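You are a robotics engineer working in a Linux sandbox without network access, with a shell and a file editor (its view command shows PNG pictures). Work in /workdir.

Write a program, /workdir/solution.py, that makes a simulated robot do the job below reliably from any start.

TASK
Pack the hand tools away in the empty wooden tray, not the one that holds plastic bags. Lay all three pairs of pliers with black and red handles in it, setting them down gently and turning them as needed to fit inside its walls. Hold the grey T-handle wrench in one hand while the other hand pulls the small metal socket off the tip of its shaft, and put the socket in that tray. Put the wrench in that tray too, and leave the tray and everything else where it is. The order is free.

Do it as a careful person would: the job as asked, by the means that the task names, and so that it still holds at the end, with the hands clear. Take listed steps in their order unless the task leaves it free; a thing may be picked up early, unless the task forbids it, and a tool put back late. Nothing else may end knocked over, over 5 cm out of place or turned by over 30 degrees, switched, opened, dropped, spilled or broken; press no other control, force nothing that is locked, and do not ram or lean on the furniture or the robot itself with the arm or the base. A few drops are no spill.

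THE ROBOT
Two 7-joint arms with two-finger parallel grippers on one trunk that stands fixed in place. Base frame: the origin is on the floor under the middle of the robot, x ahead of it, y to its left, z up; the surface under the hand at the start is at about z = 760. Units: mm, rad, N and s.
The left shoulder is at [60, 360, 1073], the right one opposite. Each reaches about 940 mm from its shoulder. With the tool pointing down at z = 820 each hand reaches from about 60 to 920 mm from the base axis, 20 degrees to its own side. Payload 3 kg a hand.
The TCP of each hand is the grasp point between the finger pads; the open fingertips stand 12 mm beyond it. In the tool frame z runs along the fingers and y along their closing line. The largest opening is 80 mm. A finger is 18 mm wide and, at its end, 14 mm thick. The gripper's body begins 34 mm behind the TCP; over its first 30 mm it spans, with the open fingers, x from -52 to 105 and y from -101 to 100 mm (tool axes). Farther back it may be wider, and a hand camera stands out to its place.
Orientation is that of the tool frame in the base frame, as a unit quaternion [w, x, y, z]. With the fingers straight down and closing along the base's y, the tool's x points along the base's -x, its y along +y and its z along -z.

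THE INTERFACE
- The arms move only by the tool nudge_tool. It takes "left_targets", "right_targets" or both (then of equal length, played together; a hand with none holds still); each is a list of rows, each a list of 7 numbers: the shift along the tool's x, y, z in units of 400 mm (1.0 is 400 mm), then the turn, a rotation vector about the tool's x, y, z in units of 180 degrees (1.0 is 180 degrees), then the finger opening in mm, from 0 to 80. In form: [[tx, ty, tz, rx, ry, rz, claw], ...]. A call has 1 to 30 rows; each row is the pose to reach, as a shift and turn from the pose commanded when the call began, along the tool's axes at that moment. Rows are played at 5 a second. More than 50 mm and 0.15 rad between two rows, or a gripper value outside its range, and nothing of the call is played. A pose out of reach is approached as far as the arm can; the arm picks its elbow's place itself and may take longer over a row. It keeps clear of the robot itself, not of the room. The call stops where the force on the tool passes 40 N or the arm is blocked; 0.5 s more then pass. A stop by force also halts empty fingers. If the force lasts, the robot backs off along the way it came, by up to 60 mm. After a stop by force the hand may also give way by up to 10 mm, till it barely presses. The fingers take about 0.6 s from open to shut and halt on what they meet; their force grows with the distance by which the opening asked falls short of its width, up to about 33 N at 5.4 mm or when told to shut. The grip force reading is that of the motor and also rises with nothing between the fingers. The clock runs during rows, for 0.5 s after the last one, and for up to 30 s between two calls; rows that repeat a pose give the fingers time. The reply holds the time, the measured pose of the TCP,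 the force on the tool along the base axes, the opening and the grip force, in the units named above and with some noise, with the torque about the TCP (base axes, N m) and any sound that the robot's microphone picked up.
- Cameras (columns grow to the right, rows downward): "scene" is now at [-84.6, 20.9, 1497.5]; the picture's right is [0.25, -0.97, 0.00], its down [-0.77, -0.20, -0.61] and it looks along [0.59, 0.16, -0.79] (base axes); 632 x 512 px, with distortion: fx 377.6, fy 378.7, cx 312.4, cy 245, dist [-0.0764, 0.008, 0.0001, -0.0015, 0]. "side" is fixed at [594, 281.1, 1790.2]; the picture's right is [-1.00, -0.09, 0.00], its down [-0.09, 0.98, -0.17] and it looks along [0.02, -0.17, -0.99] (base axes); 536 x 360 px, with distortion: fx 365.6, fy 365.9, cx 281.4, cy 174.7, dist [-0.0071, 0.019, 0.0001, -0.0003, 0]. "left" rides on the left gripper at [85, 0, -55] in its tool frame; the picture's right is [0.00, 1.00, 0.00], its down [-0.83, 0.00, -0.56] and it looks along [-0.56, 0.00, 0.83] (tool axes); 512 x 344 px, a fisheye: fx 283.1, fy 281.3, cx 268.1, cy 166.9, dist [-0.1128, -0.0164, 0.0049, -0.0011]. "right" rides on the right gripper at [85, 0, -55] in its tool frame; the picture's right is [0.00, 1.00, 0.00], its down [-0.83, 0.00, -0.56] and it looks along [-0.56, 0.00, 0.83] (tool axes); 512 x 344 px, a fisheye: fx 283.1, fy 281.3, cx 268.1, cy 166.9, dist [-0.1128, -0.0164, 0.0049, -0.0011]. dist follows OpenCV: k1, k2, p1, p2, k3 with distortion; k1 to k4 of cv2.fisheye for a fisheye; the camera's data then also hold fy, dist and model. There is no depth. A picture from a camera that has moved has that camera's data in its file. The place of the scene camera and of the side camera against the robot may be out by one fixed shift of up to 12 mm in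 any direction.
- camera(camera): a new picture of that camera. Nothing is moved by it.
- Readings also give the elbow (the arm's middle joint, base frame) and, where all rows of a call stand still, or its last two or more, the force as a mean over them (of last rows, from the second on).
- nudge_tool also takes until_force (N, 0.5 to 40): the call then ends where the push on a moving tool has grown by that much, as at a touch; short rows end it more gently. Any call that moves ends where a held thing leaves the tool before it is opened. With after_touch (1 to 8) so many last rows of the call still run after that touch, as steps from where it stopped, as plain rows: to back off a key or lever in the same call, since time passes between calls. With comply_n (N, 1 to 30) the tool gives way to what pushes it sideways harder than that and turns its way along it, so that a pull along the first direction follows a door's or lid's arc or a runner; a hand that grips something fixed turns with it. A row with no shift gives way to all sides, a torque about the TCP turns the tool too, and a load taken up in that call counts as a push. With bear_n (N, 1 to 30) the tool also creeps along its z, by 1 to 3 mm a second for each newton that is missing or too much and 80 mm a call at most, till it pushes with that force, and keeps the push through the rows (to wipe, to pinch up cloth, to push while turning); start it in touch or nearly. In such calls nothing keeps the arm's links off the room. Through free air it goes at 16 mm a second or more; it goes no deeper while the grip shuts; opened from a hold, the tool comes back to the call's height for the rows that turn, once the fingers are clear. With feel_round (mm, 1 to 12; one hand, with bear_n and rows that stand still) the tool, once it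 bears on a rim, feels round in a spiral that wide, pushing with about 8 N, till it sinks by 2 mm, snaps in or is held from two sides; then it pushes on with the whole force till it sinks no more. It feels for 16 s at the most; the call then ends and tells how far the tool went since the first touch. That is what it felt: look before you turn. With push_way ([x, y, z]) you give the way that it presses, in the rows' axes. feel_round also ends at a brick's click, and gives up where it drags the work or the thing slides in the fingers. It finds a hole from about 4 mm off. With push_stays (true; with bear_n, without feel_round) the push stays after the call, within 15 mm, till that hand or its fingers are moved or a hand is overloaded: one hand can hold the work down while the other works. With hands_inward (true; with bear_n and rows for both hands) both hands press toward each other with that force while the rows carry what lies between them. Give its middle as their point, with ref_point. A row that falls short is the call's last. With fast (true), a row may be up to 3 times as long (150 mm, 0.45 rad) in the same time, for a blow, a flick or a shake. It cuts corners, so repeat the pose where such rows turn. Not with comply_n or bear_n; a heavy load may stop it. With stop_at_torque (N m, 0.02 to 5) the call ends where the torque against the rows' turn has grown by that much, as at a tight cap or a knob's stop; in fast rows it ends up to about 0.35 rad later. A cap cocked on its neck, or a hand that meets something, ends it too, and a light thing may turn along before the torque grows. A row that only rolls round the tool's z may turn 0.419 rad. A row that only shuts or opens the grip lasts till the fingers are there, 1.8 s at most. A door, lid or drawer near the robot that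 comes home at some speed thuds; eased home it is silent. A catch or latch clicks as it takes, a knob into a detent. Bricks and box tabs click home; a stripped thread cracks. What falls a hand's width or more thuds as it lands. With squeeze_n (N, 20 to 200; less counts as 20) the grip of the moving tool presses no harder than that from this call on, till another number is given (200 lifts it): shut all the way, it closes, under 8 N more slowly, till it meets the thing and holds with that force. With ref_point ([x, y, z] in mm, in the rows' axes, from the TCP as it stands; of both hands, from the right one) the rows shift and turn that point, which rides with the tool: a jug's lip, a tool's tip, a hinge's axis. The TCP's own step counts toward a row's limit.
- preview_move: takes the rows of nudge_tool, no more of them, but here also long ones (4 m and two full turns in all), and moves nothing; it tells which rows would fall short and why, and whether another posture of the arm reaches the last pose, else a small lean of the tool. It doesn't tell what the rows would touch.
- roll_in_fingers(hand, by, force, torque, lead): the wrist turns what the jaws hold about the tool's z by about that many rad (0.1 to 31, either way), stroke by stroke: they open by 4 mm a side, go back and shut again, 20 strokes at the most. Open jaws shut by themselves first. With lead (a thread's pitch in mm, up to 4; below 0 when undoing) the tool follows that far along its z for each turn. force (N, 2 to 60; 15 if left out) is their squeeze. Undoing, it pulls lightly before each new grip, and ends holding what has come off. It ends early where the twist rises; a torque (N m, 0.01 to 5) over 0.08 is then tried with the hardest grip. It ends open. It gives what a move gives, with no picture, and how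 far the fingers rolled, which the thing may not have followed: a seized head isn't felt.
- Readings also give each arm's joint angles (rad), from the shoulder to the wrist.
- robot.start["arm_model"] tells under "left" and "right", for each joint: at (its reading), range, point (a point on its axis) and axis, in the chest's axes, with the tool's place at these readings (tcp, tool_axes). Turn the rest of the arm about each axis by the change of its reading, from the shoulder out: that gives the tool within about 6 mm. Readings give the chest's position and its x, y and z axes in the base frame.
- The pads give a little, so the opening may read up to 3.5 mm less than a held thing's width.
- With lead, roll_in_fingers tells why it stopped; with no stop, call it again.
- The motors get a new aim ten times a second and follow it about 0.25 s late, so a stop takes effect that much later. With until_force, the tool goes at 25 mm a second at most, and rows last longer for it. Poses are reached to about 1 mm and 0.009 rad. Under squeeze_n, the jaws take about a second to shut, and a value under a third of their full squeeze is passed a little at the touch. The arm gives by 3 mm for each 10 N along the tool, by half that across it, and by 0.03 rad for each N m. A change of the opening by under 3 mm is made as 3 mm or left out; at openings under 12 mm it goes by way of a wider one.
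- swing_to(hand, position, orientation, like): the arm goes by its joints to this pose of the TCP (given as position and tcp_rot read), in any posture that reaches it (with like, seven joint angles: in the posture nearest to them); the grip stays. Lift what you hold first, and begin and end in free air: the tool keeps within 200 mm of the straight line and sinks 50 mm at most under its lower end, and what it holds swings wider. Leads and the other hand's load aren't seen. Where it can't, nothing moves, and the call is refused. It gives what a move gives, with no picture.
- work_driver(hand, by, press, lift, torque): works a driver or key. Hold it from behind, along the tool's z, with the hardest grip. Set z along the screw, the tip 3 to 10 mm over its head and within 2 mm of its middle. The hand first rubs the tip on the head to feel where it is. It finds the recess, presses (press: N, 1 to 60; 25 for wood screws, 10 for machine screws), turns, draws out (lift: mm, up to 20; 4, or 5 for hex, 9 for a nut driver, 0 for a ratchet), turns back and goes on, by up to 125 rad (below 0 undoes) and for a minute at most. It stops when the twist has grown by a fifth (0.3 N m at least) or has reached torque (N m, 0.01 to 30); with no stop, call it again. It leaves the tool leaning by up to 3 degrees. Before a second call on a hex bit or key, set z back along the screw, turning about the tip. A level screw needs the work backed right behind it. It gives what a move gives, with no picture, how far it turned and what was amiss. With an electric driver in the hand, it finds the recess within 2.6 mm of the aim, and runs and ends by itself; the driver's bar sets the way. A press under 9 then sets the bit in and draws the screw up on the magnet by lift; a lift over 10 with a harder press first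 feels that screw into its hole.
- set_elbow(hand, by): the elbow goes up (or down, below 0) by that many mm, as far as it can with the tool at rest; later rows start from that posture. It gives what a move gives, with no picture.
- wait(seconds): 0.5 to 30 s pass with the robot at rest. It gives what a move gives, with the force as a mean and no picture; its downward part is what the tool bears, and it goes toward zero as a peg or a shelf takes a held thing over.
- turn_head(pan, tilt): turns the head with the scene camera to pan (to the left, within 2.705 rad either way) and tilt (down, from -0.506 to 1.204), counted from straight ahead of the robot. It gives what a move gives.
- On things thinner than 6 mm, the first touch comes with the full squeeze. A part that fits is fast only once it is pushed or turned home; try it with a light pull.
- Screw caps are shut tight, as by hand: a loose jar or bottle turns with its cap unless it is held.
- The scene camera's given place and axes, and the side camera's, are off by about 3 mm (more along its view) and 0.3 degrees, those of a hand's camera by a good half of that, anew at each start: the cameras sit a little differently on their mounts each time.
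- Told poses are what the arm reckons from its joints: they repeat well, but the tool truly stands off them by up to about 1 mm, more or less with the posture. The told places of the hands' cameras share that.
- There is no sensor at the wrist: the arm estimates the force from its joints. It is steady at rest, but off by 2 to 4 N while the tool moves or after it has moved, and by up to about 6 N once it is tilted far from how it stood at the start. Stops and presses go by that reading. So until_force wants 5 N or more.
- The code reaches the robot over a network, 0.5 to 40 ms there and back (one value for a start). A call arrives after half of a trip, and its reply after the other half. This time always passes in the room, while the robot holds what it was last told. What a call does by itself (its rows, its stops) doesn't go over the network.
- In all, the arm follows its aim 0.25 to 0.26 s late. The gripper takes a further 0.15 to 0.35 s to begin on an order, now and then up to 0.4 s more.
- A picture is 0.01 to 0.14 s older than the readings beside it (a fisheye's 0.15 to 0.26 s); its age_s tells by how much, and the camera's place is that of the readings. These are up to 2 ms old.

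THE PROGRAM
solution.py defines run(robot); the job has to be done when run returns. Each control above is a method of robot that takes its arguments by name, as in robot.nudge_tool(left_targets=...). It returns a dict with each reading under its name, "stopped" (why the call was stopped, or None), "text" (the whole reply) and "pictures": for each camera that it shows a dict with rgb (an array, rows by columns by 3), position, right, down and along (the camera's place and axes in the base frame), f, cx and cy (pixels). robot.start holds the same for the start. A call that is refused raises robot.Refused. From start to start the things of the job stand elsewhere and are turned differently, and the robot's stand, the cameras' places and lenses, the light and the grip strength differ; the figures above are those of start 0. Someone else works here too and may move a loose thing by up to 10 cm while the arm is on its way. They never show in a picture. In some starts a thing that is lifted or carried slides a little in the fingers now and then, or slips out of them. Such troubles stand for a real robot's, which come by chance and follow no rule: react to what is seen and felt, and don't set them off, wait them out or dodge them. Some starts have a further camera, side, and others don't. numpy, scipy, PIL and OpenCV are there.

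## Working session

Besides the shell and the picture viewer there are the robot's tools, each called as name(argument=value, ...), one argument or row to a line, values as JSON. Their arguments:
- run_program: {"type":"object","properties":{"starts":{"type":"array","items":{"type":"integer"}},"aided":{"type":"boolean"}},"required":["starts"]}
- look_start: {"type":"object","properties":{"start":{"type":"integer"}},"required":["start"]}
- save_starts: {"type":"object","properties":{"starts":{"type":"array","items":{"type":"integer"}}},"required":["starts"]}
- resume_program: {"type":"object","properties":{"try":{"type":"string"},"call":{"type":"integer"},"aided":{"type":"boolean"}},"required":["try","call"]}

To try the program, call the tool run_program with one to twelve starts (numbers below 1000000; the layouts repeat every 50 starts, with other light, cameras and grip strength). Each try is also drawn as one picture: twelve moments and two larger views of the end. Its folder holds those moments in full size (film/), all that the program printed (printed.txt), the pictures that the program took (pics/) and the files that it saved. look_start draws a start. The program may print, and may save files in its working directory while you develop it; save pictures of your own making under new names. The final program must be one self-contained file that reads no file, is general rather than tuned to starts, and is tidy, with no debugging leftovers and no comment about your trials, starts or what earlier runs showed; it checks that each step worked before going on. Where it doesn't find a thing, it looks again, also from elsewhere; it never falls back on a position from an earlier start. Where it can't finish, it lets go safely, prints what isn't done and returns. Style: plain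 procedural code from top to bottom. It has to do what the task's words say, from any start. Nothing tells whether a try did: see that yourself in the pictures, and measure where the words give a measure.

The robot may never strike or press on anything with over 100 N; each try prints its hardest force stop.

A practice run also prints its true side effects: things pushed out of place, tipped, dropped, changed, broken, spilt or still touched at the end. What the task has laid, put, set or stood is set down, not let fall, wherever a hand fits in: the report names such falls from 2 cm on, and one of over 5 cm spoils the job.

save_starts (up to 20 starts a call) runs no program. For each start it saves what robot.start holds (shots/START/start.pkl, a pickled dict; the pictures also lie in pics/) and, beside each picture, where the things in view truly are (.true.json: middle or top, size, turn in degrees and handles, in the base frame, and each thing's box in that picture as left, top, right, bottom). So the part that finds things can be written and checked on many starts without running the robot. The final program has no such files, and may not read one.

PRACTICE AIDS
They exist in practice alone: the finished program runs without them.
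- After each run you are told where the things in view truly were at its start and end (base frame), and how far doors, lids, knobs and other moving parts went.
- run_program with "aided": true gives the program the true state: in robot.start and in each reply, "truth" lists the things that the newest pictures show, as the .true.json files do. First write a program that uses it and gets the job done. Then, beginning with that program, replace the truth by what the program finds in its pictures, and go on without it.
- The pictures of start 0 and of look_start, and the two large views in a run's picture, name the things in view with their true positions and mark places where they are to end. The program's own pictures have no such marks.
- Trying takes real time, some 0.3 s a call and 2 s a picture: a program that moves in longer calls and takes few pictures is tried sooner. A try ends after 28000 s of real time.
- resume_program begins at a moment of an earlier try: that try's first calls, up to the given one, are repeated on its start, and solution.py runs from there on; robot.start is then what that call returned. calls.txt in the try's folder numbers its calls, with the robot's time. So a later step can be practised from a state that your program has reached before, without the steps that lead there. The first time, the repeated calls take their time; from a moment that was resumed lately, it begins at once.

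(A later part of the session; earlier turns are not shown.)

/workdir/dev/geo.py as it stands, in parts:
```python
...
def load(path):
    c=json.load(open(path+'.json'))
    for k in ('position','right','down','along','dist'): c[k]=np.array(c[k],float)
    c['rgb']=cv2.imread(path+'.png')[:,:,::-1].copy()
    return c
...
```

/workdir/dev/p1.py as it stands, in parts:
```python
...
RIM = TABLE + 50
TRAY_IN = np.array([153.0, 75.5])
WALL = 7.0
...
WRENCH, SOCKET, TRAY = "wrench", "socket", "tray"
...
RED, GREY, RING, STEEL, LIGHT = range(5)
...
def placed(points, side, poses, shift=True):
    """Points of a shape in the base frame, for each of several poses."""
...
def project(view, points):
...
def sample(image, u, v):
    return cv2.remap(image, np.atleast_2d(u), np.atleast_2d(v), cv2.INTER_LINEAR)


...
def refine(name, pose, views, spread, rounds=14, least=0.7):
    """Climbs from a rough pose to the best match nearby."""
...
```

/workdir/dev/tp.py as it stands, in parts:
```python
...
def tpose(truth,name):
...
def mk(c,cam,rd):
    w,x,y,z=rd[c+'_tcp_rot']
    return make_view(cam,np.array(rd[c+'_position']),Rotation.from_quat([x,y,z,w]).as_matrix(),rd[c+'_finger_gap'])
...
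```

```bash
cd /workdir; cat dev/p1.py; cat dev/tp.py
```

```text
import cv2
import numpy as np
from scipy.spatial.transform import Rotation

RNG = np.random.default_rng(1)
TABLE = 760.0
FLOOR = TABLE + 4
RIM = TABLE + 50
TRAY_IN = np.array([153.0, 75.5])
WALL = 7.0
LONG, FLAT, SMALL = "long-nose pliers", "flat-nose pliers", "small pliers"
WRENCH, SOCKET, TRAY = "wrench", "socket", "tray"
PLIERS = (LONG, FLAT, SMALL)
RED, GREY, RING, STEEL, LIGHT = range(5)


# ---------------------------------------------------------------- shapes
# A pose is [x, y, z, yaw, pitch, roll, hinge opening]. A shape has edge probes
# (centre, direction of the edge, radius, colour, hinge side, weight) for the
# pictures and balls (centre, radius, hinge side) for clearances.

def edge(x, y, outward, radius, colour, side=0, weight=1.0, z=0.0):
    return [x, y, z, -np.sin(outward), np.cos(outward), 0, radius, colour, side, weight]


def rod(x, y, along, radius, colour, side=0, weight=1.0):
    return [edge(x, y, along + s * np.pi / 2, radius, colour, side, weight) for s in (1, -1)]


def pliers_shape(handle, collar, tip, jaw):
    hx, hy = np.array(handle, float).T
    probes, balls = [], [[0, 0, 0, 8.5, 0]]
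    for s in (1, -1):
        def at(x):
            y, y2 = np.interp([x, x - 2], hx, hy)
            return x, s * y, np.arctan2(s * (y2 - y), -2)
        for x in np.linspace(collar[0] - 5, tip[1] + 5, 4):
            probes += rod(*at(x), 5.9, GREY, s)
        probes += rod(*at(-15), 4.2, GREY, s)
        for span, radius in ((collar, 6.6), (tip, 5.8)):
            probes += rod(*at(np.mean(span)), radius, RED, s, 1.5)
        for x, turn in ((collar[0], 0), (collar[1], np.pi), (tip[1], np.pi)):
            x, y, along = at(x)
            probes.append(edge(x, y, along + turn, 0, RED, s, 1.5, z=4.5))
        probes.append(edge(*at(tip[0] + 4.5), 4.5, RED, s, 1.5))
        probes.append(edge(0, 0, s * np.pi / 2, 8.5, GREY))
        for x in (0.5 * jaw + 5, jaw - 3):
            probes.append(edge(x, 0, -s * np.pi / 2, 7.5 - 0.122 * x, GREY, s))
        probes.append(edge(jaw - 2, -s * 1.5, 0, 2, GREY, s, 0.5))
        balls += [[*at(x)[:2], 0, 6.2, s] for x in np.arange(tip[0] + 5, -12, 6.0)]
        balls += [[x, -s * 2, 0, 5.5 - 0.1 * x, s] for x in np.arange(jaw - 3, 6, -6.0)]
    return {"probes": np.array(probes, "f4"), "balls": np.array(balls, "f4"), "rest": 7.4,
            "marks": [(np.mean(span), s * np.interp(np.mean(span), hx, hy), 0, s)
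                      for span in (collar, tip) for s in (1, -1)]}


def wrench_shape():
    probes, balls = rod(-6, 0, 0, 11.3, GREY) + rod(8, 0, 0, 11.3, GREY), []
    for y in (-38, -28, -19, 19, 28, 38):
        probes += rod(28.5, y, np.pi / 2, 14.5 - 0.0021 * y * y, GREY)
    probes += [edge(28.5, y, 0, 14.5, GREY) for y in (-7, 7)]
    probes += [edge(28.5, s * 39, s * np.pi / 2, 8, GREY) for s in (1, -1)]
    probes += [edge(0, y, out, 3.5, RING, 0, 1.5, z) for y, z in ((-6, 9.5), (0, 11), (6, 9.5))
               for out in (0, np.pi)]
    for x in np.linspace(-25, -128, 8):
        probes += rod(x, 0, 0, 3.8, STEEL, 0, 0.7)
    balls += [[28.5, y, 0, 14.5 - 0.0021 * y * y, 0] for y in np.linspace(-39, 39, 11)]
    balls += [[x, 0, 0, 11.3, 0] for x in (-3, 4, 11)]
    balls += [[x, 0, 0, 4, 0] for x in np.linspace(-135, -16, 16)]
    return {"probes": np.array(probes, "f4"), "balls": np.array(balls, "f4"), "rest": 13.5,
            "marks": [(0, 0, 10, 0)]}


def socket_shape():
    probes = [edge(-19, 0, np.pi, 4, STEEL, 0, 2), edge(18, 0, 0, 4, STEEL)]
    for x, radius in ((-17, 8), (-10, 8), (-3, 8), (4, 8), (15, 6.5)):
        probes += rod(x, 0, 0, radius, STEEL)
    balls = [[x, 0, 0, 8.3, 0] for x in (-15, -5, 5, 15)]
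    return {"probes": np.array(probes, "f4"), "balls": np.array(balls, "f4"), "rest": 8.5,
            "marks": [(0, 0, 0, 0)]}


def tray_shape():
    a, b = TRAY_IN + WALL / 2
    probes = []
    for s in (1, -1):
        for x in np.linspace(-a + 8, a - 8, 16):
            probes += rod(x, s * b, 0, WALL / 2, LIGHT)
        for y in np.linspace(-b + 8, b - 8, 10):
            probes += rod(s * a, y, np.pi / 2, WALL / 2, LIGHT)
    return {"probes": np.array(probes, "f4")}


SHAPES = {
    LONG: pliers_shape([(-75, 25.2), (-63, 24.8), (-55, 23.8), (-45, 20.8), (-25, 12.3), (0, -1)],
                       (-29.5, -20.5), (-73, -63), 41.5),
    FLAT: pliers_shape([(-96, 17.6), (-74, 17.4), (-50, 15), (-25.5, 11.8), (0, -1)],
                       (-32, -19.5), (-94, -81), 33),
    SMALL: pliers_shape([(-62, 12), (-39, 12), (-22.5, 11), (0, -1)],
                        (-25.5, -19.5), (-60, -52.5), 12),
    WRENCH: wrench_shape(), SOCKET: socket_shape(), TRAY: tray_shape()}


def placed(points, side, poses, shift=True):
    """Points of a shape in the base frame, for each of several poses."""
    poses = np.atleast_2d(poses).astype("f4")
    x, y, z = np.asarray(points, "f4").T
    turn = -0.5 * poses[:, 6:7] * side
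    c, s = np.cos(turn), np.sin(turn)
    x, y = c * x - s * y, s * x + c * y
    (cy, cp, cr), (sy, sp, sr) = np.cos(poses.T[3:6, :, None]), np.sin(poses.T[3:6, :, None])
    y, z = cr * y - sr * z, sr * y + cr * z
    x, z = cp * x + sp * z, cp * z - sp * x
    out = np.stack([cy * x - sy * y, sy * x + cy * y, z], -1)
    return out + poses[:, None, :3] if shift else out


def balls_of(name, pose):
    balls = SHAPES[name]["balls"]
    return placed(balls[:, :3], balls[:, 4], pose)[0], balls[:, 3]


# ---------------------------------------------------------------- pictures

def project(view, points):
    q = (np.asarray(points, "f4") - view["eye"]) @ view["axes"]
    x, y, z = q[..., 0], q[..., 1], q[..., 2]
    k = view["dist"]
    r = np.sqrt(x * x + y * y) + 1e-6
    t = np.minimum(np.arctan2(r, z), 1.3)
    t2 = t * t
    scale = t * (1 + t2 * (k[0] + t2 * (k[1] + t2 * (k[2] + t2 * k[3])))) / r
    return view["f"] * x * scale + view["cx"], view["fy"] * y * scale + view["cy"]


def back_project(view, pixels, z):
    matrix = np.array([[view["f"], 0, view["cx"]], [0, view["fy"], view["cy"]], [0, 0, 1]])
    flat = cv2.fisheye.undistortPoints(np.array(pixels, float).reshape(-1, 1, 2), matrix,
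                                       np.array(view["dist"]))[:, 0]
    rays = np.c_[flat, np.ones(len(flat))] @ view["axes"].T
    return view["eye"] + rays * ((z - view["eye"][2]) / np.minimum(rays[:, 2:], -0.05))


def sample(image, u, v):
    return cv2.remap(image, np.atleast_2d(u), np.atleast_2d(v), cv2.INTER_LINEAR)


def make_view(picture, tcp, rot, gap):
    """Colour maps of a hand camera's picture, taken relative to the cloth's colour."""
    view = {key: float(picture[key]) for key in ("f", "fy", "cx", "cy")}
    view["dist"] = [float(k) for k in picture["dist"]]
    view["eye"] = np.array(picture["position"], "f4")
    view["axes"] = np.array([picture["right"], picture["down"], picture["along"]], "f4").T
    rgb = cv2.GaussianBlur(picture["rgb"].astype("f4"), (0, 0), 0.7)
    rows, cols = np.indices(rgb.shape[:2])
    clear = (np.hypot(cols - view["cx"], rows - view["cy"]) < 0.9 * view["f"]).astype("f4")
    parts = [[(x, y, -36) for x in (-25, 25) for y in np.linspace(-104, 104, 9)]]
    for s in (1, -1):
        for (z0, a0, b0), (z1, a1, b1) in (((13, -1, 15), (-7, -1, 15)), ((-7, 3, 15), (-40, 7, 30))):
            parts.append([(x, s * (gap / 2 + y), z) for x in (-11, 11)
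                          for y, z in ((a0, z0), (b0, z0), (a1, z1), (b1, z1))])
    for part in parts:
        pixels = np.stack(project(view, tcp + np.array(part) @ rot.T), -1)
        cv2.fillConvexPoly(clear, cv2.convexHull(pixels.astype("i4")), 0)
    log = np.log(rgb + 8)
    light, a, b = log.mean(2), log[..., 0] - log[..., 1], log[..., 1] - log[..., 2]
    warm = (clear > 0) & (a > 0.03) & (b > 0.03) & (a < 0.35) & (b < 0.35)
    warm = warm if warm.sum() > 500 else clear > 0
    a, b = a - np.median(a[warm]), b - np.median(b[warm])
    red = np.clip(np.minimum((a - 0.07) / 0.25, (a + b + 0.08) / 0.15), 0, 1)
    grey = np.clip(np.minimum(-(a + b) / 0.24, (0.05 - a) / 0.12), 0, 1)
    smooth = cv2.GaussianBlur(np.dstack([a, b]), (0, 0), 1.2)
    steel = -np.clip(smooth.sum(2), -0.2, 0.1) / 0.15 - light / 0.9
    view["maps"] = np.vstack([red, grey, a / 0.2, steel, light / 0.25]).astype("f4")
    view["bare"] = (np.hypot(smooth[..., 0], 0.8 * smooth[..., 1]) < 0.06).astype("f4")
    view["clear"] = clear
    return view


def match(name, poses, views, step=1.5, least=0.7):
    """How well the outline at each pose agrees with the views, from 0 to 1."""
    probes = SHAPES[name]["probes"]
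    radius, colour, side, weight = probes[:, 6:].T
    centres = placed(probes[:, :3], side, poses)
    along = placed(probes[:, 3:6], side, poses, shift=False)
    got, seen = 0, 0
    for view in views:
        out = np.cross(view["eye"] - centres, -along)
        out /= np.sqrt((out * out).sum(-1, keepdims=True)) + 1e-6
        inner = np.where(radius > 0, np.maximum(radius - step, 0), -min(step, 2.5))
        values, visible = [], weight
        for reach in (inner, radius + step):
            u, v = project(view, centres + out * reach[:, None])
            visible = visible * (sample(view["clear"], u, v) > 0.99)
            values.append(sample(view["maps"], u, v + colour * len(view["clear"])))
        got = got + (np.clip(values[0] - values[1], -1, 1) * visible).sum(1)
        seen = seen + visible.sum(1)
    return got / np.maximum(seen, least * len(views) * weight.sum())


def refine(name, pose, views, spread, rounds=14, least=0.7):
    """Climbs from a rough pose to the best match nearby."""
    pose, spread = np.array(pose, float), np.array(spread, float)
    cloud = RNG.normal(size=(150, 7)) * spread
    for k in range(rounds):
        poses = pose + cloud
        poses[0] = pose
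        poses[:, 6] = np.clip(poses[:, 6], 0, 0.56)
        scores = match(name, poses, views, 3.0 if k < rounds // 3 else 1.8, least)
        scores -= 0.1 * np.abs(poses[:, 4:6]).sum(1)
        best = poses[np.argsort(-scores)[:20]]
        offsets, pose = best - pose, best[:8].mean(0)
        cloud = RNG.normal(size=(150, 20)) @ offsets / 20 ** 0.5 + RNG.normal(size=(150, 7)) * spread * 0.06
    return pose, float(match(name, pose, views, 2.2, least)[0])


def spots(view, colour, size, count):
    """Pixels where a colour map stands out from its surroundings."""
    image = np.split(view["maps"], 5)[colour]
    blob = cv2.GaussianBlur(image, (0, 0), size) - cv2.GaussianBlur(image, (0, 0), 3 * size)
    peak = (blob == cv2.dilate(blob, np.ones((7, 7)))) & (view["clear"] > 0) & (blob > 0.12)
    rows, cols = np.nonzero(peak)
    order = np.argsort(-blob[rows, cols])[:count]
    return np.c_[cols[order], rows[order]]


def guesses(name, views, count=4):
    """Rough poses, from trying each turn of the shape on each spot of its colour."""
    shape, found = SHAPES[name], []
    marks = np.array(shape["marks"], "f4")
    for view in views:
        pixels = spots(view, STEEL, 4.0, 60) if name == SOCKET else spots(view, RING, 1.8, 30)
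        if not len(pixels):
            continue
        turns = np.array([[0, 0, 0, yaw, 0, 0, opening] for yaw in np.radians(np.arange(0, 360, 8))
                          for opening in ((0, 0.25, 0.5) if name in PLIERS else (0,))])
        offsets = placed(marks[:, :3], marks[:, 3], turns).reshape(-1, 3)
        points = back_project(view, pixels, TABLE + shape["rest"] + marks[0, 2] + 5)
        poses = np.tile(np.repeat(turns, len(marks), 0), (len(points), 1))
        poses[:, :3] = (points[:, None] - offsets).reshape(-1, 3)
        scores = match(name, poses, [view], 3.5)
        for _ in range(count):
            pose = poses[np.argmax(scores)]
            scores[(np.linalg.norm(poses[:, :2] - pose[:2], axis=1) < 12) & (np.cos(poses[:, 3] - pose[3]) > 0.96)] = -1
            middle = balls_of(name, pose)[0].mean(0)
            ray = (view["eye"] - middle) / (view["eye"][2] - middle[2])
            column = np.tile(pose, (24, 1))
            column[:, :3] += np.arange(-9, 63, 3)[:, None] * ray
            height_scores = match(name, column, views, 3.5)
            found.append((height_scores.max(), column[np.argmax(height_scores)]))
    return [pose for _, pose in sorted(found, key=lambda item: -item[0])[:count]]


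def hide(view, name, pose):
    """A copy of the view in which a thing that is accounted for no longer counts."""
    centres, radii = balls_of(name, pose)
    u, v = project(view, centres)
    sizes = view["f"] * (radii - 1) / np.linalg.norm(centres - view["eye"], axis=1)
    clear = view["clear"].copy()
    for a, b, size in zip(u, v, sizes):
        cv2.circle(clear, (int(a), int(b)), int(size + 0.5), 0, -1)
    return dict(view, clear=clear)


def spread_of(name, size=1.0):
    return size * np.array([3, 3, 3, 0.06, 0.05, 0.0 if name == SOCKET else 0.05, 0.08 if name in PLIERS else 0])


def find_things(names, views):
    """Fits the things one by one, the plainest first, so that none is counted twice."""
    found = {}
    fits = {name: [refine(name, pose, views, spread_of(name)) for pose in guesses(name, views)] for name in names}
    while any(fits.values()):
        name, pose, score = max(((n, *fit) for n in fits for fit in fits[n]), key=lambda item: item[2] - 2 * (item[0] == SOCKET))
        found[name] = (pose, score)
        del fits[name]
        if score < 0.25:
            continue
        views = [hide(view, name, pose) for view in views]
        for other in fits:
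            fits[other] = [refine(other, p, views, spread_of(other, 0.6), 8) if np.linalg.norm(p[:2] - pose[:2]) < 150 and abs(match(other, p, views, 2.2)[0] - s) > 0.02 else (p, s) for p, s in fits[other]]
    return found
import sys,pickle,glob,time; sys.path.insert(0,'dev')
from p1 import *
TN={LONG:'long-nose pliers',FLAT:'flat-nose pliers',SMALL:'small end pliers',WRENCH:'t-handle wrench',SOCKET:'nut socket',TRAY:'large wooden tray'}
def tpose(truth,name):
    T={t['name']:t for t in truth if 'centre' in t}; n=TN[name]
    if n not in T: return None
    t=T[n]; yaw=np.radians(t['yaw'])
    if name in PLIERS:
        if n+' handle' not in T: return None
        h=T[n+' handle']; o=np.radians(h['now'])
        return np.array([*h['pivot'],yaw-o/2*np.sign(-h['axis'][2]),np.radians(t['tilt']),0,o])
    yaw+=np.pi/2; p=np.array(t['centre'])
    if name==WRENCH: p=p+48*np.array([np.cos(yaw),np.sin(yaw),0.03])
    if name==TRAY: p[2]=RIM
    return np.array([*p,yaw,0,0,0])
def mk(c,cam,rd):
    w,x,y,z=rd[c+'_tcp_rot']
    return make_view(cam,np.array(rd[c+'_position']),Rotation.from_quat([x,y,z,w]).as_matrix(),rd[c+'_finger_gap'])
def err(p,t):
    if t is None: return 'no truth'
    d=p-t; d[3]=(d[3]+np.pi)%(2*np.pi)-np.pi
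    return '[%.1f %.1f %.1f] y%.0f p%.0f r%.0f o%.0f'%(*d[:3],*np.degrees([d[3],p[4],p[5],d[6]]))
def draw(rgb,view,found,z=2):
    im=cv2.resize(np.clip(rgb*1.3*(0.5+0.5*view['clear'][...,None]),0,255).astype('u1'),None,fx=z,fy=z,interpolation=cv2.INTER_CUBIC)
    for i,(n,(p,s)) in enumerate(found.items()):
        pr=SHAPES[n]['probes']; c=placed(pr[:,:3],pr[:,8],p)[0]; d=placed(pr[:,3:6],pr[:,8],p,False)[0]
        o=np.cross(view['eye']-c,-d); o/=np.linalg.norm(o,axis=1,keepdims=True)
        u,v=project(view,c+o*pr[:,6:7]); col={LONG:(0,255,0),FLAT:(0,255,255),SMALL:(255,255,0),WRENCH:(255,0,255),SOCKET:(255,255,255),TRAY:(0,128,255)}[n]
        for a,b in zip(u,v): cv2.circle(im,(int((a+.5)*z),int((b+.5)*z)),1,col,-1)
        cv2.putText(im,'%s %.2f'%(n[:5],s),(5,15+15*i),0,.5,col)
    return im
if __name__=='__main__':
    ims=[]
    for s in (1,16,46):
        P=pickle.load(open(f'runs/008_start{s}/pics.pkl','rb'))
        for idx in ((1,4),(4,6)):
            V=[mk(P[i][0],P[i][1],P[i][3]) for i in idx]; t=time.time()
            f=find_things(PLIERS+(WRENCH,SOCKET),V)
            print(s,idx,round(time.time()-t,1))
            for n,(p,sc) in f.items(): print('   ',n,round(sc,2),err(p,tpose(P[idx[0]][2]+P[idx[1]][2],n)))
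            if s!=46: ims.append(draw(P[idx[1]][1]['rgb'],V[1],f))
    cv2.imwrite('dev/v.png',np.vstack([np.hstack(ims[:2]),np.hstack(ims[2:])])[:,:,::-1])
```

View /workdir/dev/v.png

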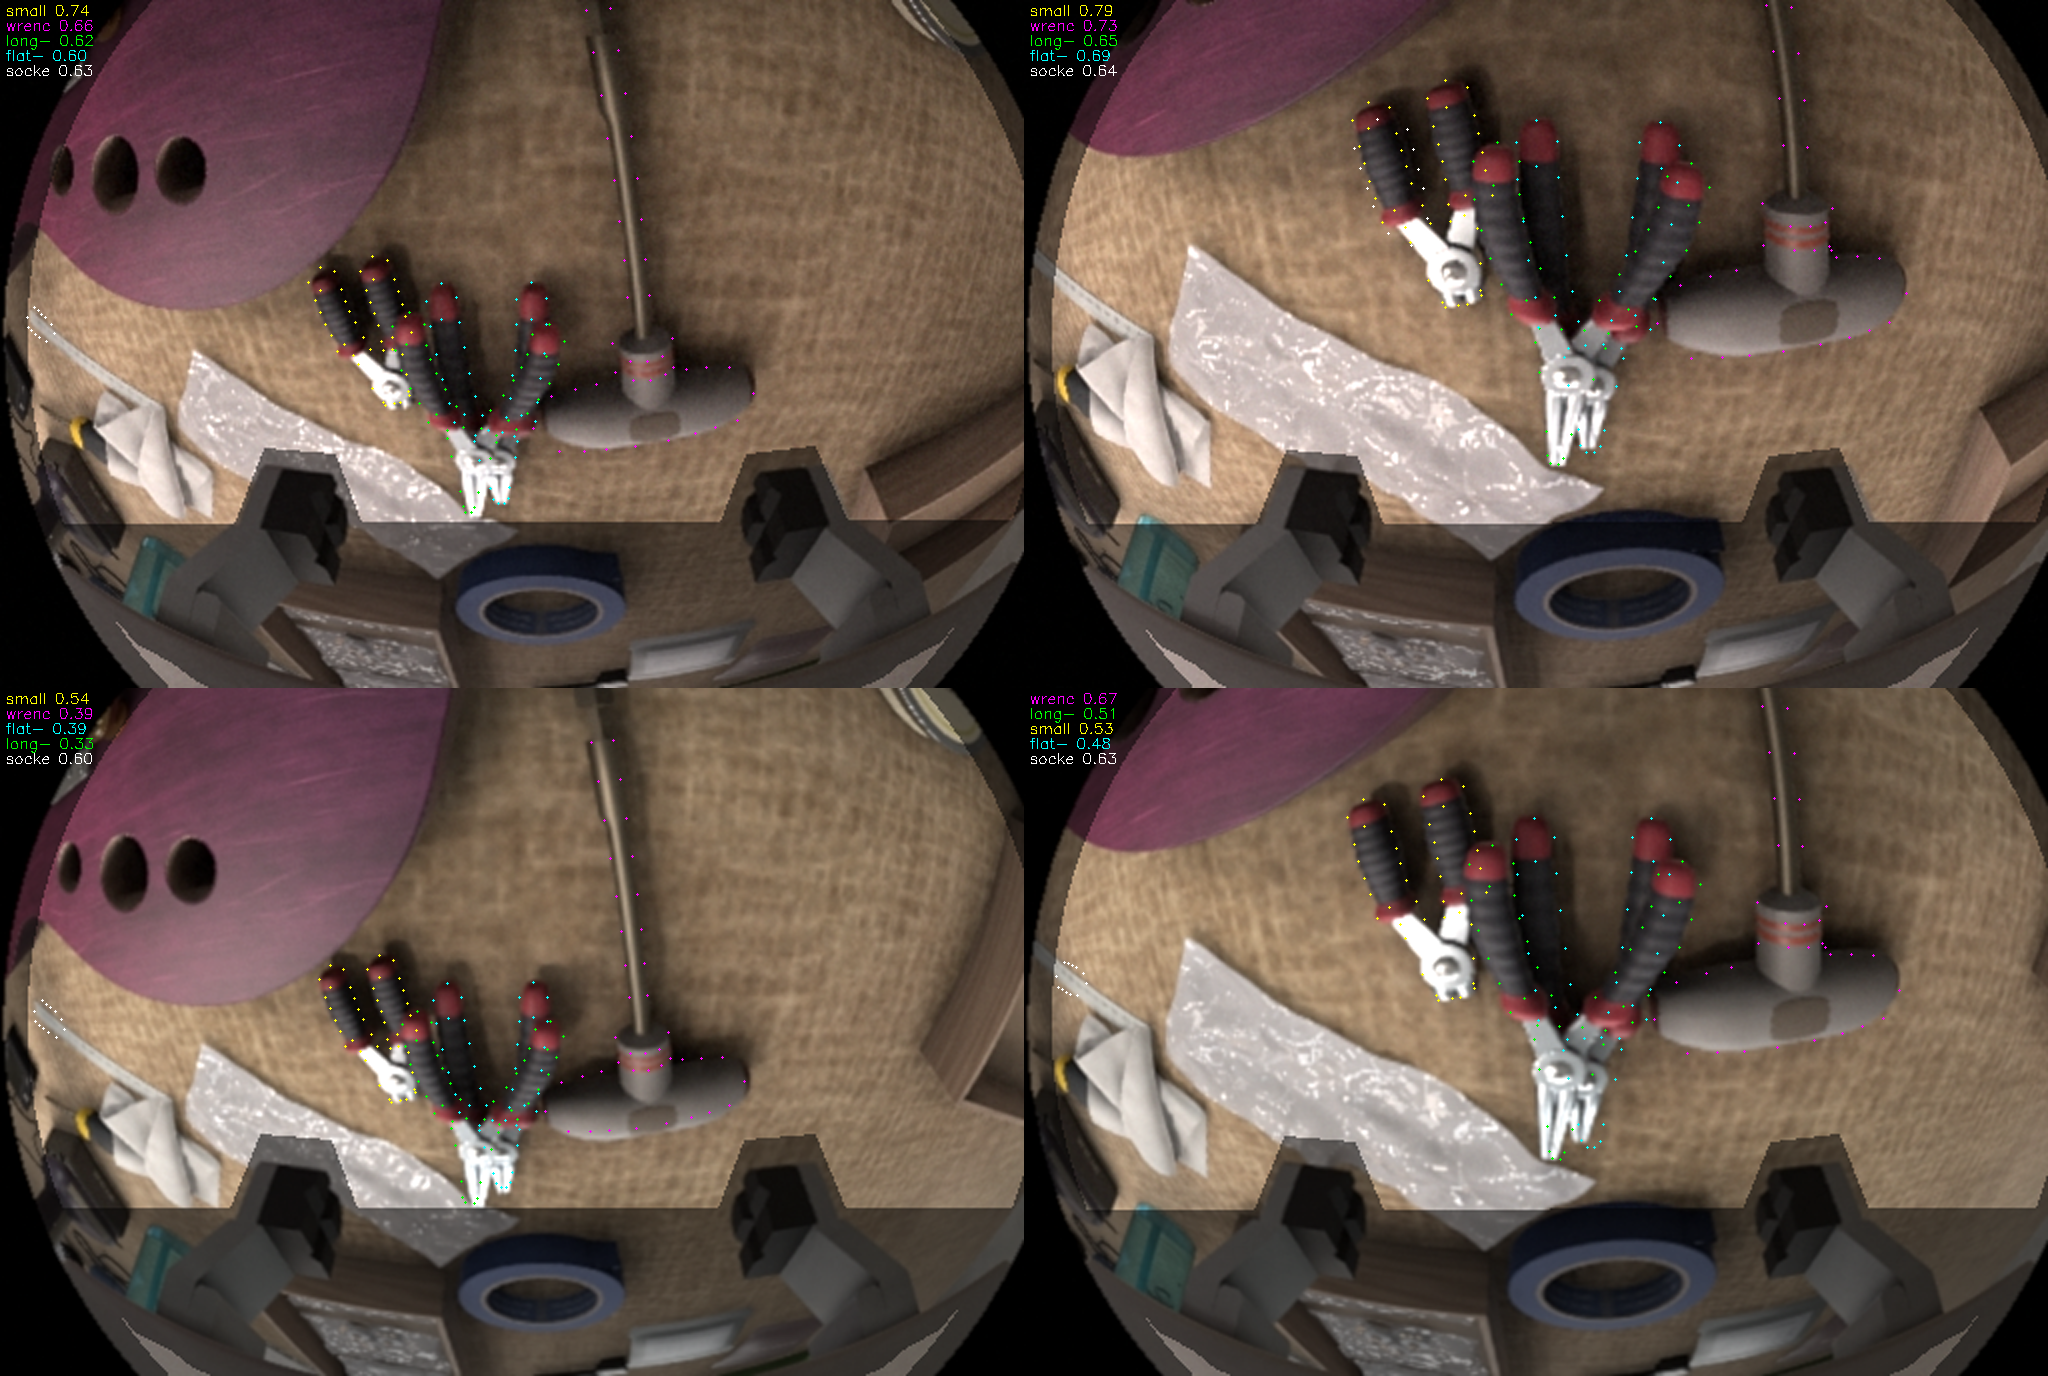

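View /workdir/start0/pics/000_scene.png

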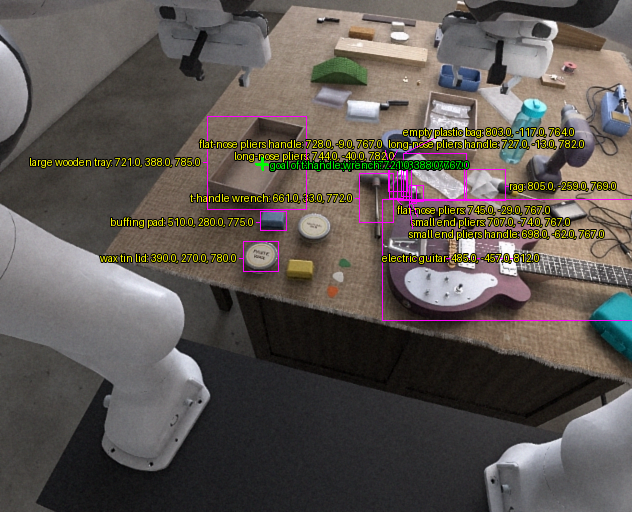

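```bash
cd /workdir; cat solution.py; ls runs runs/008_start1 runs/008_start1/*|head -80; cat shots/0/pics/000_right.true.json | head -c 3500
```

```text
import numpy as np, pickle
from scipy.spatial.transform import Rotation as Rot
ST={}
def pose(h):
    r=ST['r']; w,x,y,z = r[h+'_tcp_rot']
    return np.array(r[h+'_position'],float), Rot.from_quat([x,y,z,w]).as_matrix()
def down(yaw, tilt=0):
    return (Rot.from_euler('z', yaw, degrees=True)*Rot.from_euler('y',180,degrees=True)*Rot.from_euler('y',tilt,degrees=True)).as_matrix()
def move(h, p, R, gap, step=40, **kw):
    robot=ST['robot']
    p0,R0 = pose(h)
    d = R0.T@(np.array(p)-p0); rv = Rot.from_matrix(R0.T@R).as_rotvec()
    n = int(max(1,np.ceil(np.linalg.norm(d)/step),np.ceil(np.linalg.norm(rv)/0.13)))
    n=min(n,30)
    rows=[[*(d*k/n/400),*(rv*k/n/np.pi),gap] for k in range(1,n+1)]
    rows=[[float(v) for v in r] for r in rows]
    r=ST['r']=robot.nudge_tool(**{h+'_targets':rows},**kw)
    if ST.get('v',1) or r['stopped']: log('move',h,np.round(p),'->',r[h+'_position'],'F',r[h+'_contact_force'],'gap',r[h+'_finger_gap'],r[h+'_gripper_force'],r['stopped'],r['time_s'])
    return r
def shot(c):
    return ST['robot'].camera(camera=c)
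def begin(robot):
    ST['robot']=robot; ST['r']=robot.start
def truth(c, names=None):
    r=shot(c); T={}
    for t in r['truth']:
        if any(k in t['name'] for k in ('pliers','wrench','socket','tray')):
            if 'top' in t: continue
            T[t['name']]=t
            if names and any(t['name'].startswith(n) for n in names): log('   ',t['name'],t['centre'],t.get('yaw'),t.get('tilt'),t.get('foot_top_z'),t.get('pivot'),t.get('now'),t.get('axis'))
    return T
def u(a): return np.array([np.cos(np.radians(a)),np.sin(np.radians(a)),0])
def log(*a):
    print(*a,file=open('log.txt','a'))
DATA=[]
def shot(c):
    r=ST['robot'].camera(camera=c)
    DATA.append((c,r['pictures'][c],r.get('truth'),{k:v for k,v in ST['r'].items() if k.startswith(c)}))
    pickle.dump(DATA,open('pics.pkl','wb'))
    return r
def rel(name,tag):
    T=truth('right'); p,R=pose('right'); r=ST['r']
    if name not in T or name+' handle' not in T: log(tag,'not seen'); return
    h=T[name+' handle']
    log('  ',tag,np.round(R.T@(np.array(h['pivot'])-p)),np.round(R.T@h['axis'],2),'yaw',round(T[name]['yaw']-np.degrees(np.arctan2(-R[1,0],-R[0,0]))),'open',h['now'],'gap',r['right_finger_gap'],'Fz',r['right_contact_force'][2])
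def run(robot):
    begin(robot); ST['v']=0
    move('left',[520,300,1020],down(0),80); shot('left')
    move('right',[520,-100,1000],down(0),80); T=truth('right')
    o=np.array(T['flat-nose pliers']['centre'])*[1,1,0]-[645,-29,0]
    tr=truth('left')['large wooden tray']['centre']
    move('left',[min(tr[0],800),tr[1],930],down(0),80); shot('left')
    move('left',[450,420,1050],down(0),80)
    move('right',o+[560,0,900],down(0),80); T=truth('right')
    L,F,S='long-nose pliers','flat-nose pliers','small end pliers'
    at={L:o+[630,-30,0],F:o+[630,-30,0],S:o+[600,-60,0]}
    dest={L:o+[440,80,0],F:o+[610,85,0],S:o+[620,-30,0]}
    W=T['t-handle wrench']; ax=u(W['yaw']+90); neck=np.array(W['centre'])+ax*48+[0,0,2]; yaw=W['yaw']+90
    move('right',neck+[0,0,60],down(yaw),36); shot('right')
    for name,x,y,gap in ((L,-56,0,72),(F,-22,0,46),(S,-45,0,46),(F,-22,0,46),(F,-62,17,22),(F,2,0,30),(S,0,0,30),(S,-25,0,44),(L,2,0,30)):
        log(name,x,y)
        move('right',at[name]+[0,0,870],down(0),80); T=truth('right')
        pv=np.array(T[name+' handle']['pivot']); yaw=T[name]['yaw']
        g=pv+u(yaw)*x+u(yaw+90)*y+[0,0,7]
        move('right',g+[0,0,30],down(yaw),gap)
        r=move('right',g,down(yaw),gap,step=5,until_force=8); move('right',g,down(yaw),0); rel(name,'shut')
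        move('right',g+[0,0,70],down(yaw),0,step=25)
        move('right',g+[-30,0,70],down(yaw+60),0,step=49)
        d=dest[name]+u(0)*(x+30)+u(90)*y
        move('right',d+[0,0,845],down(0),0,step=49); rel(name,'carried')
        move('right',d+[0,0,790],down(0),0,step=20)
        if ST['r']['right_finger_gap']>3:
            move('right',d+[0,0,768],down(0),0,step=2,until_force=6)
        p,_=pose('right')
        move('right',p,down(0),gap); move('right',p+[0,0,80],down(0),gap)
        at[name]=dest[name]
runs/008_start1/calls.txt
runs/008_start1/film.png
runs/008_start1/log.txt
runs/008_start1/pics.pkl
runs/008_start1/printed.txt
runs/008_start1/solution.py

runs:
004_start0
005_start7
006_start0
007_start15
008_start1
008_start16
008_start46

runs/008_start1:
calls.txt
film
film.png
log.txt
pics
pics.pkl
printed.txt
solution.py

runs/008_start1/film:
00_0s.png
01_10s.png
02_27s.png
03_38s.png
04_50s.png
05_61s.png
06_80s.png
07_91s.png
08_105s.png
09_117s.png
10_139s.png
11_148s.png

runs/008_start1/pics:
000_left.json
000_left.png
000_right.json
000_right.png
000_scene.json
000_scene.png
000_side.json
000_side.png
002_left.json
002_left.png
004_right.json
004_right.png
005_left.json
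005_left.png
008_left.json
008_left.png
011_right.json
011_right.png
014_right.json
014_right.png
016_right.json
016_right.png
021_right.json
021_right.png
026_right.json
026_right.png
033_right.json
033_right.png
038_right.json
038_right.png
043_right.json
043_right.png
048_right.json
048_right.png
053_right.json
053_right.png
058_right.json
058_right.png
064_right.json
{"time_s": 0.0, "things": [{"name": "long-nose pliers", "centre": [744.0, -40.0, 782.0], "size": [114.0, 39.0, 15.0], "yaw": -5.0, "tilt": 0, "foot_top_z": [775.0, 789.0], "box": [316, 71, 337, 141]}, {"name": "large wooden tray", "top": [721.0, 388.0, 764.0], "size": [151.0, 306.0], "yaw": 85.0}, {"name": "flat-nose pliers", "centre": [745.0, -29.0, 767.0], "size": [126.0, 32.0, 15.0], "yaw": 0.0, "tilt": 0, "foot_top_z": [760.0, 775.0], "box": [321, 67, 339, 139]}, {"name": "small end pliers", "centre": [707.0, -74.0, 767.0], "size": [70.0, 26.0, 15.0], "yaw": 11.0, "tilt": 0, "foot_top_z": [760.0, 775.0], "box": [292, 60, 315, 102]}, {"name": "t-handle wrench", "centre": [661.0, 33.0, 772.0], "size": [96.0, 28.0, 181.0], "yaw": -80.0, "tilt": 92, "foot_top_z": [755.0, 788.0], "box": [335, 4, 401, 118]}, {"name": "large wooden tray", "centre": [721.0, 388.0, 785.0], "size": [165.0, 320.0, 50.0], "yaw": 85.0, "tilt": 0, "foot_top_z": [760.0, 810.0], "box": [426, 14, 533, 186]}, {"name": "small end pliers handle", "centre": [698.0, -62.0, 767.0], "moves": "turns", "axis": [0.0, 0.0, -1.0], "pivot": [729.0, -65.0, 767.0], "now": 0.0, "shut_open": [0.0, 32.0], "box": [303, 58, 319, 103]}, {"name": "long-nose pliers handle", "centre": [727.0, -13.0, 782.0], "moves": "turns", "axis": [0.0, 0.0, -1.0], "pivot": [758.0, -30.0, 782.0], "now": -0.0, "shut_open": [0.0, 32.0], "box": [322, 74, 360, 140]}, {"name":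 "buffing pad", "centre": [510.0, 280.0, 775.0], "size": [62.0, 42.0, 30.0], "yaw": -80.0, "tilt": 0, "foot_top_z": [760.0, 790.0], "box": [451, -2, 494, 44]}, {"name": "flat-nose pliers handle", "centre": [728.0, -9.0, 767.0], "moves": "turns", "axis": [0.0, 0.0, -1.0], "pivot": [774.0, -21.0, 767.0], "now": 0.0, "shut_open": [0.0, 32.0], "box": [327, 67, 356, 140]}, {"name": "empty plastic bag", "centre": [803.0, -117.0, 764.0], "corners": [[895.0, -68.0, 769.0], [837.0, -13.0, 766.0], [713.0, -174.0, 766.0], [776.0, -220.0, 760.0]], "top_z": 774.0, "own_corners": [[837.0, -13.0, 766.0], [713.0, -174.0, 766.0], [776.0, -220.0, 760.0], [895.0, -68.0, 769.0]], "lies_open": 0.91, "box": [213, 87, 325, 176]}, {"name": "electric guitar", "centre": [485.0, -457.0, 812.0], "size": [856.0, 74.0, 594.0], "yaw": -118.0, "tilt": 91, "foot_top_z": [757.0, 867.0], "box": [4, -95, 378, 118]}, {"name": "wax tin lid", "centre": [390.0, 270.0, 780.0], "size": [82.0, 82.0, 9.0], "yaw": -90.0, "tilt": 0, "foot_top_z": [775.0, 784.0], "box": [430, -56, 495, 13]}, {"name": "drill direction switch", "centre": [847.0, -430.0, 928.0], "handles": [[848.0, -451.0, 928.0]], "moves": "slides", "axis": [0.02, -1.0, 0.0], "now": -4.0, "shut_open": [-4.0, 4.0], "box": [89, 209, 95, 216]}, {"name": "neck volume shaft", "centre": [416.0, -157.0, 815.0], "handles": [[416.0, -157.0, 816.0]], "moves": "turns", "axis": [0.0, -0.03, -1.0], "pivot": [416.0, -158.0, 805.0], "now": 0.0, "shut_open": [0.0, 300.0], "box": [246, -84, 251, -80]}, {"name": "rag", "centre": [805.0, -259.0, 769.0], "corners": [[870.0, -239.0, 761.0], [808.0, -205.0, 766.0], [749.0, -284.0, 767.0], [819.0, -318.0, 782.0]], "top_z": 789.0, "own_corners": [[825.0, -288.0, 774.0], [753.0, -224.0, 773.0], [819.0, -318.0, 782.0], [870.0,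 -239.0, 761.0]], "lies_open": 0.4, "box": [162, 106, 224, 167]}]}
```

```bash
cd /workdir; cat > dev/tt.py <<'EOF'
import sys,pickle,glob,time,json; sys.path.insert(0,'dev')
from tp import *
CELL=2.0
GRID=np.stack(np.meshgrid(np.arange(250,1200,CELL),np.arange(-500,700,CELL)),-1).astype('f4')
def from_above(view,image,z):
    u,v=project(view,np.dstack([GRID,np.full(GRID.shape[:2],z,'f4')]))
    return sample(image,u,v), sample(view['clear'],u,v)>0.99
def tray_guesses(views):
    total,seen=0,0
    for view in views:
        light,vis=from_above(view,np.split(view['maps'],5)[LIGHT],RIM)
        ridge=cv2.morphologyEx(cv2.GaussianBlur(light,(0,0),0.8),cv2.MORPH_TOPHAT,cv2.getStructuringElement(cv2.MORPH_ELLIPSE,(9,9)))
        total=total+np.clip(ridge,0,1)*vis; seen=seen+vis
    ridge=(total/np.maximum(seen,1)).astype('f4')
    ridge-=cv2.GaussianBlur(ridge,(0,0),5)
    found=[]
    corners=np.array([[1,1,0],[1,-1,0],[-1,-1,0],[-1,1,0]])*[*(TRAY_IN+WALL/2),0]
    for yaw in np.radians(np.arange(0,180,2)):
        kernel=np.zeros((181,181),'f4')
        pts=placed(corners,0,[0,0,0,yaw,0,0,0])[0,:,:2]/CELL+90
        cv2.polylines(kernel,[np.round(pts).astype('i4')],True,1,1)
        fit=cv2.filter2D(ridge,-1,kernel/kernel.sum(),borderType=cv2.BORDER_CONSTANT)
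        cell=np.unravel_index(fit.argmax(),fit.shape)
        found.append((fit[cell],np.array([*GRID[cell],RIM,yaw,0,0,0])))
    return sorted(found,key=lambda i:-i[0]),ridge
ims=[]
for s in range(50):
    st=pickle.load(open(f'shots/{s}/start.pkl','rb'))
    tr=sum([json.load(open(f))['things'] for f in glob.glob(f'shots/{s}/pics/*.true.json')],[])
    V=[mk(c,st['pictures'][c],st) for c in ('left','right')]
    t=time.time(); g,ridge=tray_guesses(V)
    p,sc=refine(TRAY,g[0][1],V,[3,3,0,.02,0,0,0],least=.5)
    T=tpose(tr,TRAY); d=p-T; dy=np.degrees((d[3]+np.pi/2)%np.pi-np.pi/2)
    other=max([a for a,q in g if np.linalg.norm(q[:2]-p[:2])>25 or abs(np.sin(q[3]-p[3]))>.2])
    print(s,T[:2].round(),round(np.degrees(T[3])%180),'R',round(np.hypot(T[0]-60,T[1]-360)),'err',d[:2].round(1),round(dy,1),'sc %.2f dense %.2f other %.2f t %.1f'%(sc,g[0][0],other,time.time()-t))
    if s<4: ims.append(np.clip(ridge*255+60,0,255))
cv2.imwrite('dev/v.png',np.hstack(ims))
EOF
python dev/tt.py
```

```text
0 [721. 388.] 175 R 662 err [ 0.3 -1.9] -0.8 sc 0.67 dense 0.32 other 0.20 t 0.8
1 [741. 280.] 107 R 686 err [-0.8 -1.4] -0.1 sc 0.67 dense 0.25 other 0.22 t 0.8
2 [842. 251.] 3 R 790 err [ 0.8 -1.2] 0.5 sc 0.48 dense 0.17 other 0.10 t 0.8
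3 [632. 186.] 6 R 598 err [ 0.3 -2.9] -0.3 sc 0.64 dense 0.26 other 0.23 t 0.8
4 [738. 288.] 120 R 682 err [ 221.6 -492.5] 57.8 sc 0.59 dense 0.20 other 0.19 t 0.8
5 [722. 274.] 173 R 668 err [ 284.5 -478.2] 4.9 sc 0.66 dense 0.25 other 0.25 t 0.8
6 [766. 314.] 160 R 707 err [ 2. -2.] 0.1 sc 0.61 dense 0.17 other 0.12 t 0.8
7 [810. 250.] 78 R 758 err [0.1 0.9] -0.4 sc 0.66 dense 0.18 other 0.13 t 0.8
8 [718. 237.] 25 R 669 err [-219.    26.5] 55.6 sc 0.11 dense 0.09 other 0.08 t 0.8
9 [748. 265.] 44 R 695 err [ 0.6 -2.5] -0.2 sc 0.63 dense 0.33 other 0.21 t 0.8
10 [690. 137.] 14 R 668 err [-1.1 -3.8] 0.4 sc 0.55 dense 0.16 other 0.14 t 0.8
11 [829. 210.] 178 R 783 err [-0.8 -0.2] -0.1 sc 0.51 dense 0.21 other 0.12 t 0.8
12 [714. 270.] 44 R 660 err [-0.3 -0.7] -0.3 sc 0.54 dense 0.27 other 0.14 t 0.8
13 [675. 157.] 154 R 648 err [0.1 0.8] -0.1 sc 0.71 dense 0.33 other 0.15 t 0.7
14 [664. 239.] 104 R 616 err [-0.1 -2.4] 0.2 sc 0.62 dense 0.21 other 0.16 t 0.7
15 [682. 368.] 172 R 622 err [-0.   0.9] -0.4 sc 0.63 dense 0.32 other 0.19 t 0.8
16 [637. 339.] 74 R 577 err [-1.3 -1.2] 0.3 sc 0.69 dense 0.23 other 0.21 t 0.8
17 [779. 374.] 158 R 719 err [ 1.  -0.9] 0.2 sc 0.56 dense 0.15 other 0.13 t 0.8
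18 [654. 222.] 151 R 610 err [-1.1 -0.8] -0.4 sc 0.69 dense 0.28 other 0.27 t 0.8
19 [709. 246.] 64 R 659 err [-2.8  0. ] 0.2 sc 0.69 dense 0.32 other 0.15 t 0.8
20 [766. 324.] 130 R 707 err [1.3 1.2] -0.6 sc 0.55 dense 0.14 other 0.12 t 0.7
21 [694. 224.] 68 R 648 err [-0.3  1.1] 0.2 sc 0.66 dense 0.20 other 0.15 t 0.7
22 [806. 290.] 90 R 749 err [-3.7 -3.5] 0.2 sc 0.61 dense 0.16 other 0.10 t 0.8
23 [797. 321.] 85 R 738 err [ 1.3 -3.5] 0.3 sc 0.55 dense 0.14 other 0.10 t 0.8
24 [705. 206.] 177 R 663 err [-0.4 -0.7] -0.1 sc 0.49 dense 0.19 other 0.12 t 0.8
25 [651. 302.] 88 R 594 err [ 1.  -2.7] 0.1 sc 0.60 dense 0.25 other 0.16 t 0.7
26 [754. 391.] 91 R 695 err [-363.1 -554.2] -2.8 sc 0.22 dense 0.14 other 0.14 t 0.7
27 [741. 309.] 122 R 683 err [ 314.3 -466.4] 55.7 sc 0.54 dense 0.25 other 0.17 t 0.7
28 [638. 347.] 65 R 578 err [-1.9 -0.3] 0.5 sc 0.73 dense 0.32 other 0.19 t 0.7
29 [723. 221.] 173 R 677 err [-0.7 -4.2] -0.1 sc 0.35 dense 0.12 other 0.11 t 0.8
30 [640. 344.] 91 R 580 err [-0.1 -4. ] -0.7 sc 0.59 dense 0.16 other 0.11 t 0.8
31 [633. 262.] 110 R 581 err [-1.6 -0.7] 0.3 sc 0.67 dense 0.27 other 0.19 t 0.8
32 [752. 286.] 120 R 696 err [ 164.3 -484.6] 58.3 sc 0.34 dense 0.20 other 0.16 t 0.8
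33 [740. 294.] 14 R 683 err [ 0.4 -0.4] 0.0 sc 0.52 dense 0.12 other 0.11 t 0.8
34 [654. 198.] 37 R 616 err [  4.3 -10.6] 0.2 sc 0.40 dense 0.18 other 0.12 t 0.8
35 [701. 234.] 161 R 653 err [-1.5 -2. ] -0.0 sc 0.72 dense 0.27 other 0.15 t 0.8
36 [726. 219.] 74 R 681 err [ 1.7 -0.3] 0.3 sc 0.64 dense 0.18 other 0.12 t 0.8
37 [708. 277.] 123 R 653 err [-1.9 -1.9] -0.6 sc 0.55 dense 0.24 other 0.17 t 0.8
38 [883. 328.] 165 R 824 err [ 176.2 -480.2] 13.1 sc 0.37 dense 0.22 other 0.13 t 0.8
39 [716. 371.] 100 R 656 err [-2.3 -4.2] -0.3 sc 0.59 dense 0.16 other 0.11 t 0.7
40 [803. 273.] 1 R 748 err [-0.6 -0.1] -0.3 sc 0.50 dense 0.18 other 0.17 t 0.8
41 [765. 140.] 173 R 739 err [-2.4 -0.2] 0.4 sc 0.62 dense 0.23 other 0.10 t 0.7
42 [754. 232.] 1 R 706 err [-2.3 -3. ] -0.2 sc 0.59 dense 0.23 other 0.15 t 0.7
43 [687. 239.] 10 R 639 err [-0.1 -1.8] -0.3 sc 0.61 dense 0.23 other 0.19 t 0.7
44 [688. 173.] 175 R 655 err [-0.5 -2.5] 0.2 sc 0.50 dense 0.16 other 0.12 t 0.7
45 [742. 255.] 135 R 690 err [-3.1 -3.3] 0.3 sc 0.65 dense 0.21 other 0.13 t 0.7
46 [682. 301.] 87 R 625 err [ 1.3 -4.8] -0.3 sc 0.57 dense 0.16 other 0.11 t 0.7
47 [716. 356.] 65 R 656 err [-2.3  1.3] 0.5 sc 0.68 dense 0.28 other 0.13 t 0.7
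48 [736. 323.] 132 R 677 err [0.9 0.8] 0.2 sc 0.60 dense 0.24 other 0.22 t 0.7
49 [652. 169.] 154 R 622 err [ 2.7 -1.8] 0.2 sc 0.54 dense 0.25 other 0.15 t 0.8[ WARN:0@39.659] global loadsave.cpp:1063 imwrite_ Unsupported depth image for selected encoder is fallbacked to CV_8U.
```

```bash
cd /workdir; cat > dev/t2.py <<'EOF'
exec(open('dev/tt.py').read().split('ims=[]')[0])
ims=[];r=[]
for s in (8,26,38,5):
    st=pickle.load(open(f'shots/{s}/start.pkl','rb'))
    V=[mk(c,st['pictures'][c],st) for c in ('left','right')]
    g,ridge=tray_guesses(V)
    o=[from_above(v,st['pictures'][c]['rgb'],RIM) for v,c in zip(V,('left','right'))]
    im=np.where((GRID[...,1:]>60),o[0][0]*(0.5+0.5*o[0][1][...,None]),o[1][0]*(0.5+0.5*o[1][1][...,None]))*1.3
    ims.append(np.clip(im,0,255)[::-1,:,::-1]); r.append(np.dstack([np.clip(ridge*355+60,0,255)[::-1]]*3))
cv2.imwrite('dev/v.png',np.vstack([np.hstack(ims),np.hstack(r)]).astype('u1'))
EOF
python dev/t2.py
```

```text
(no output)
```

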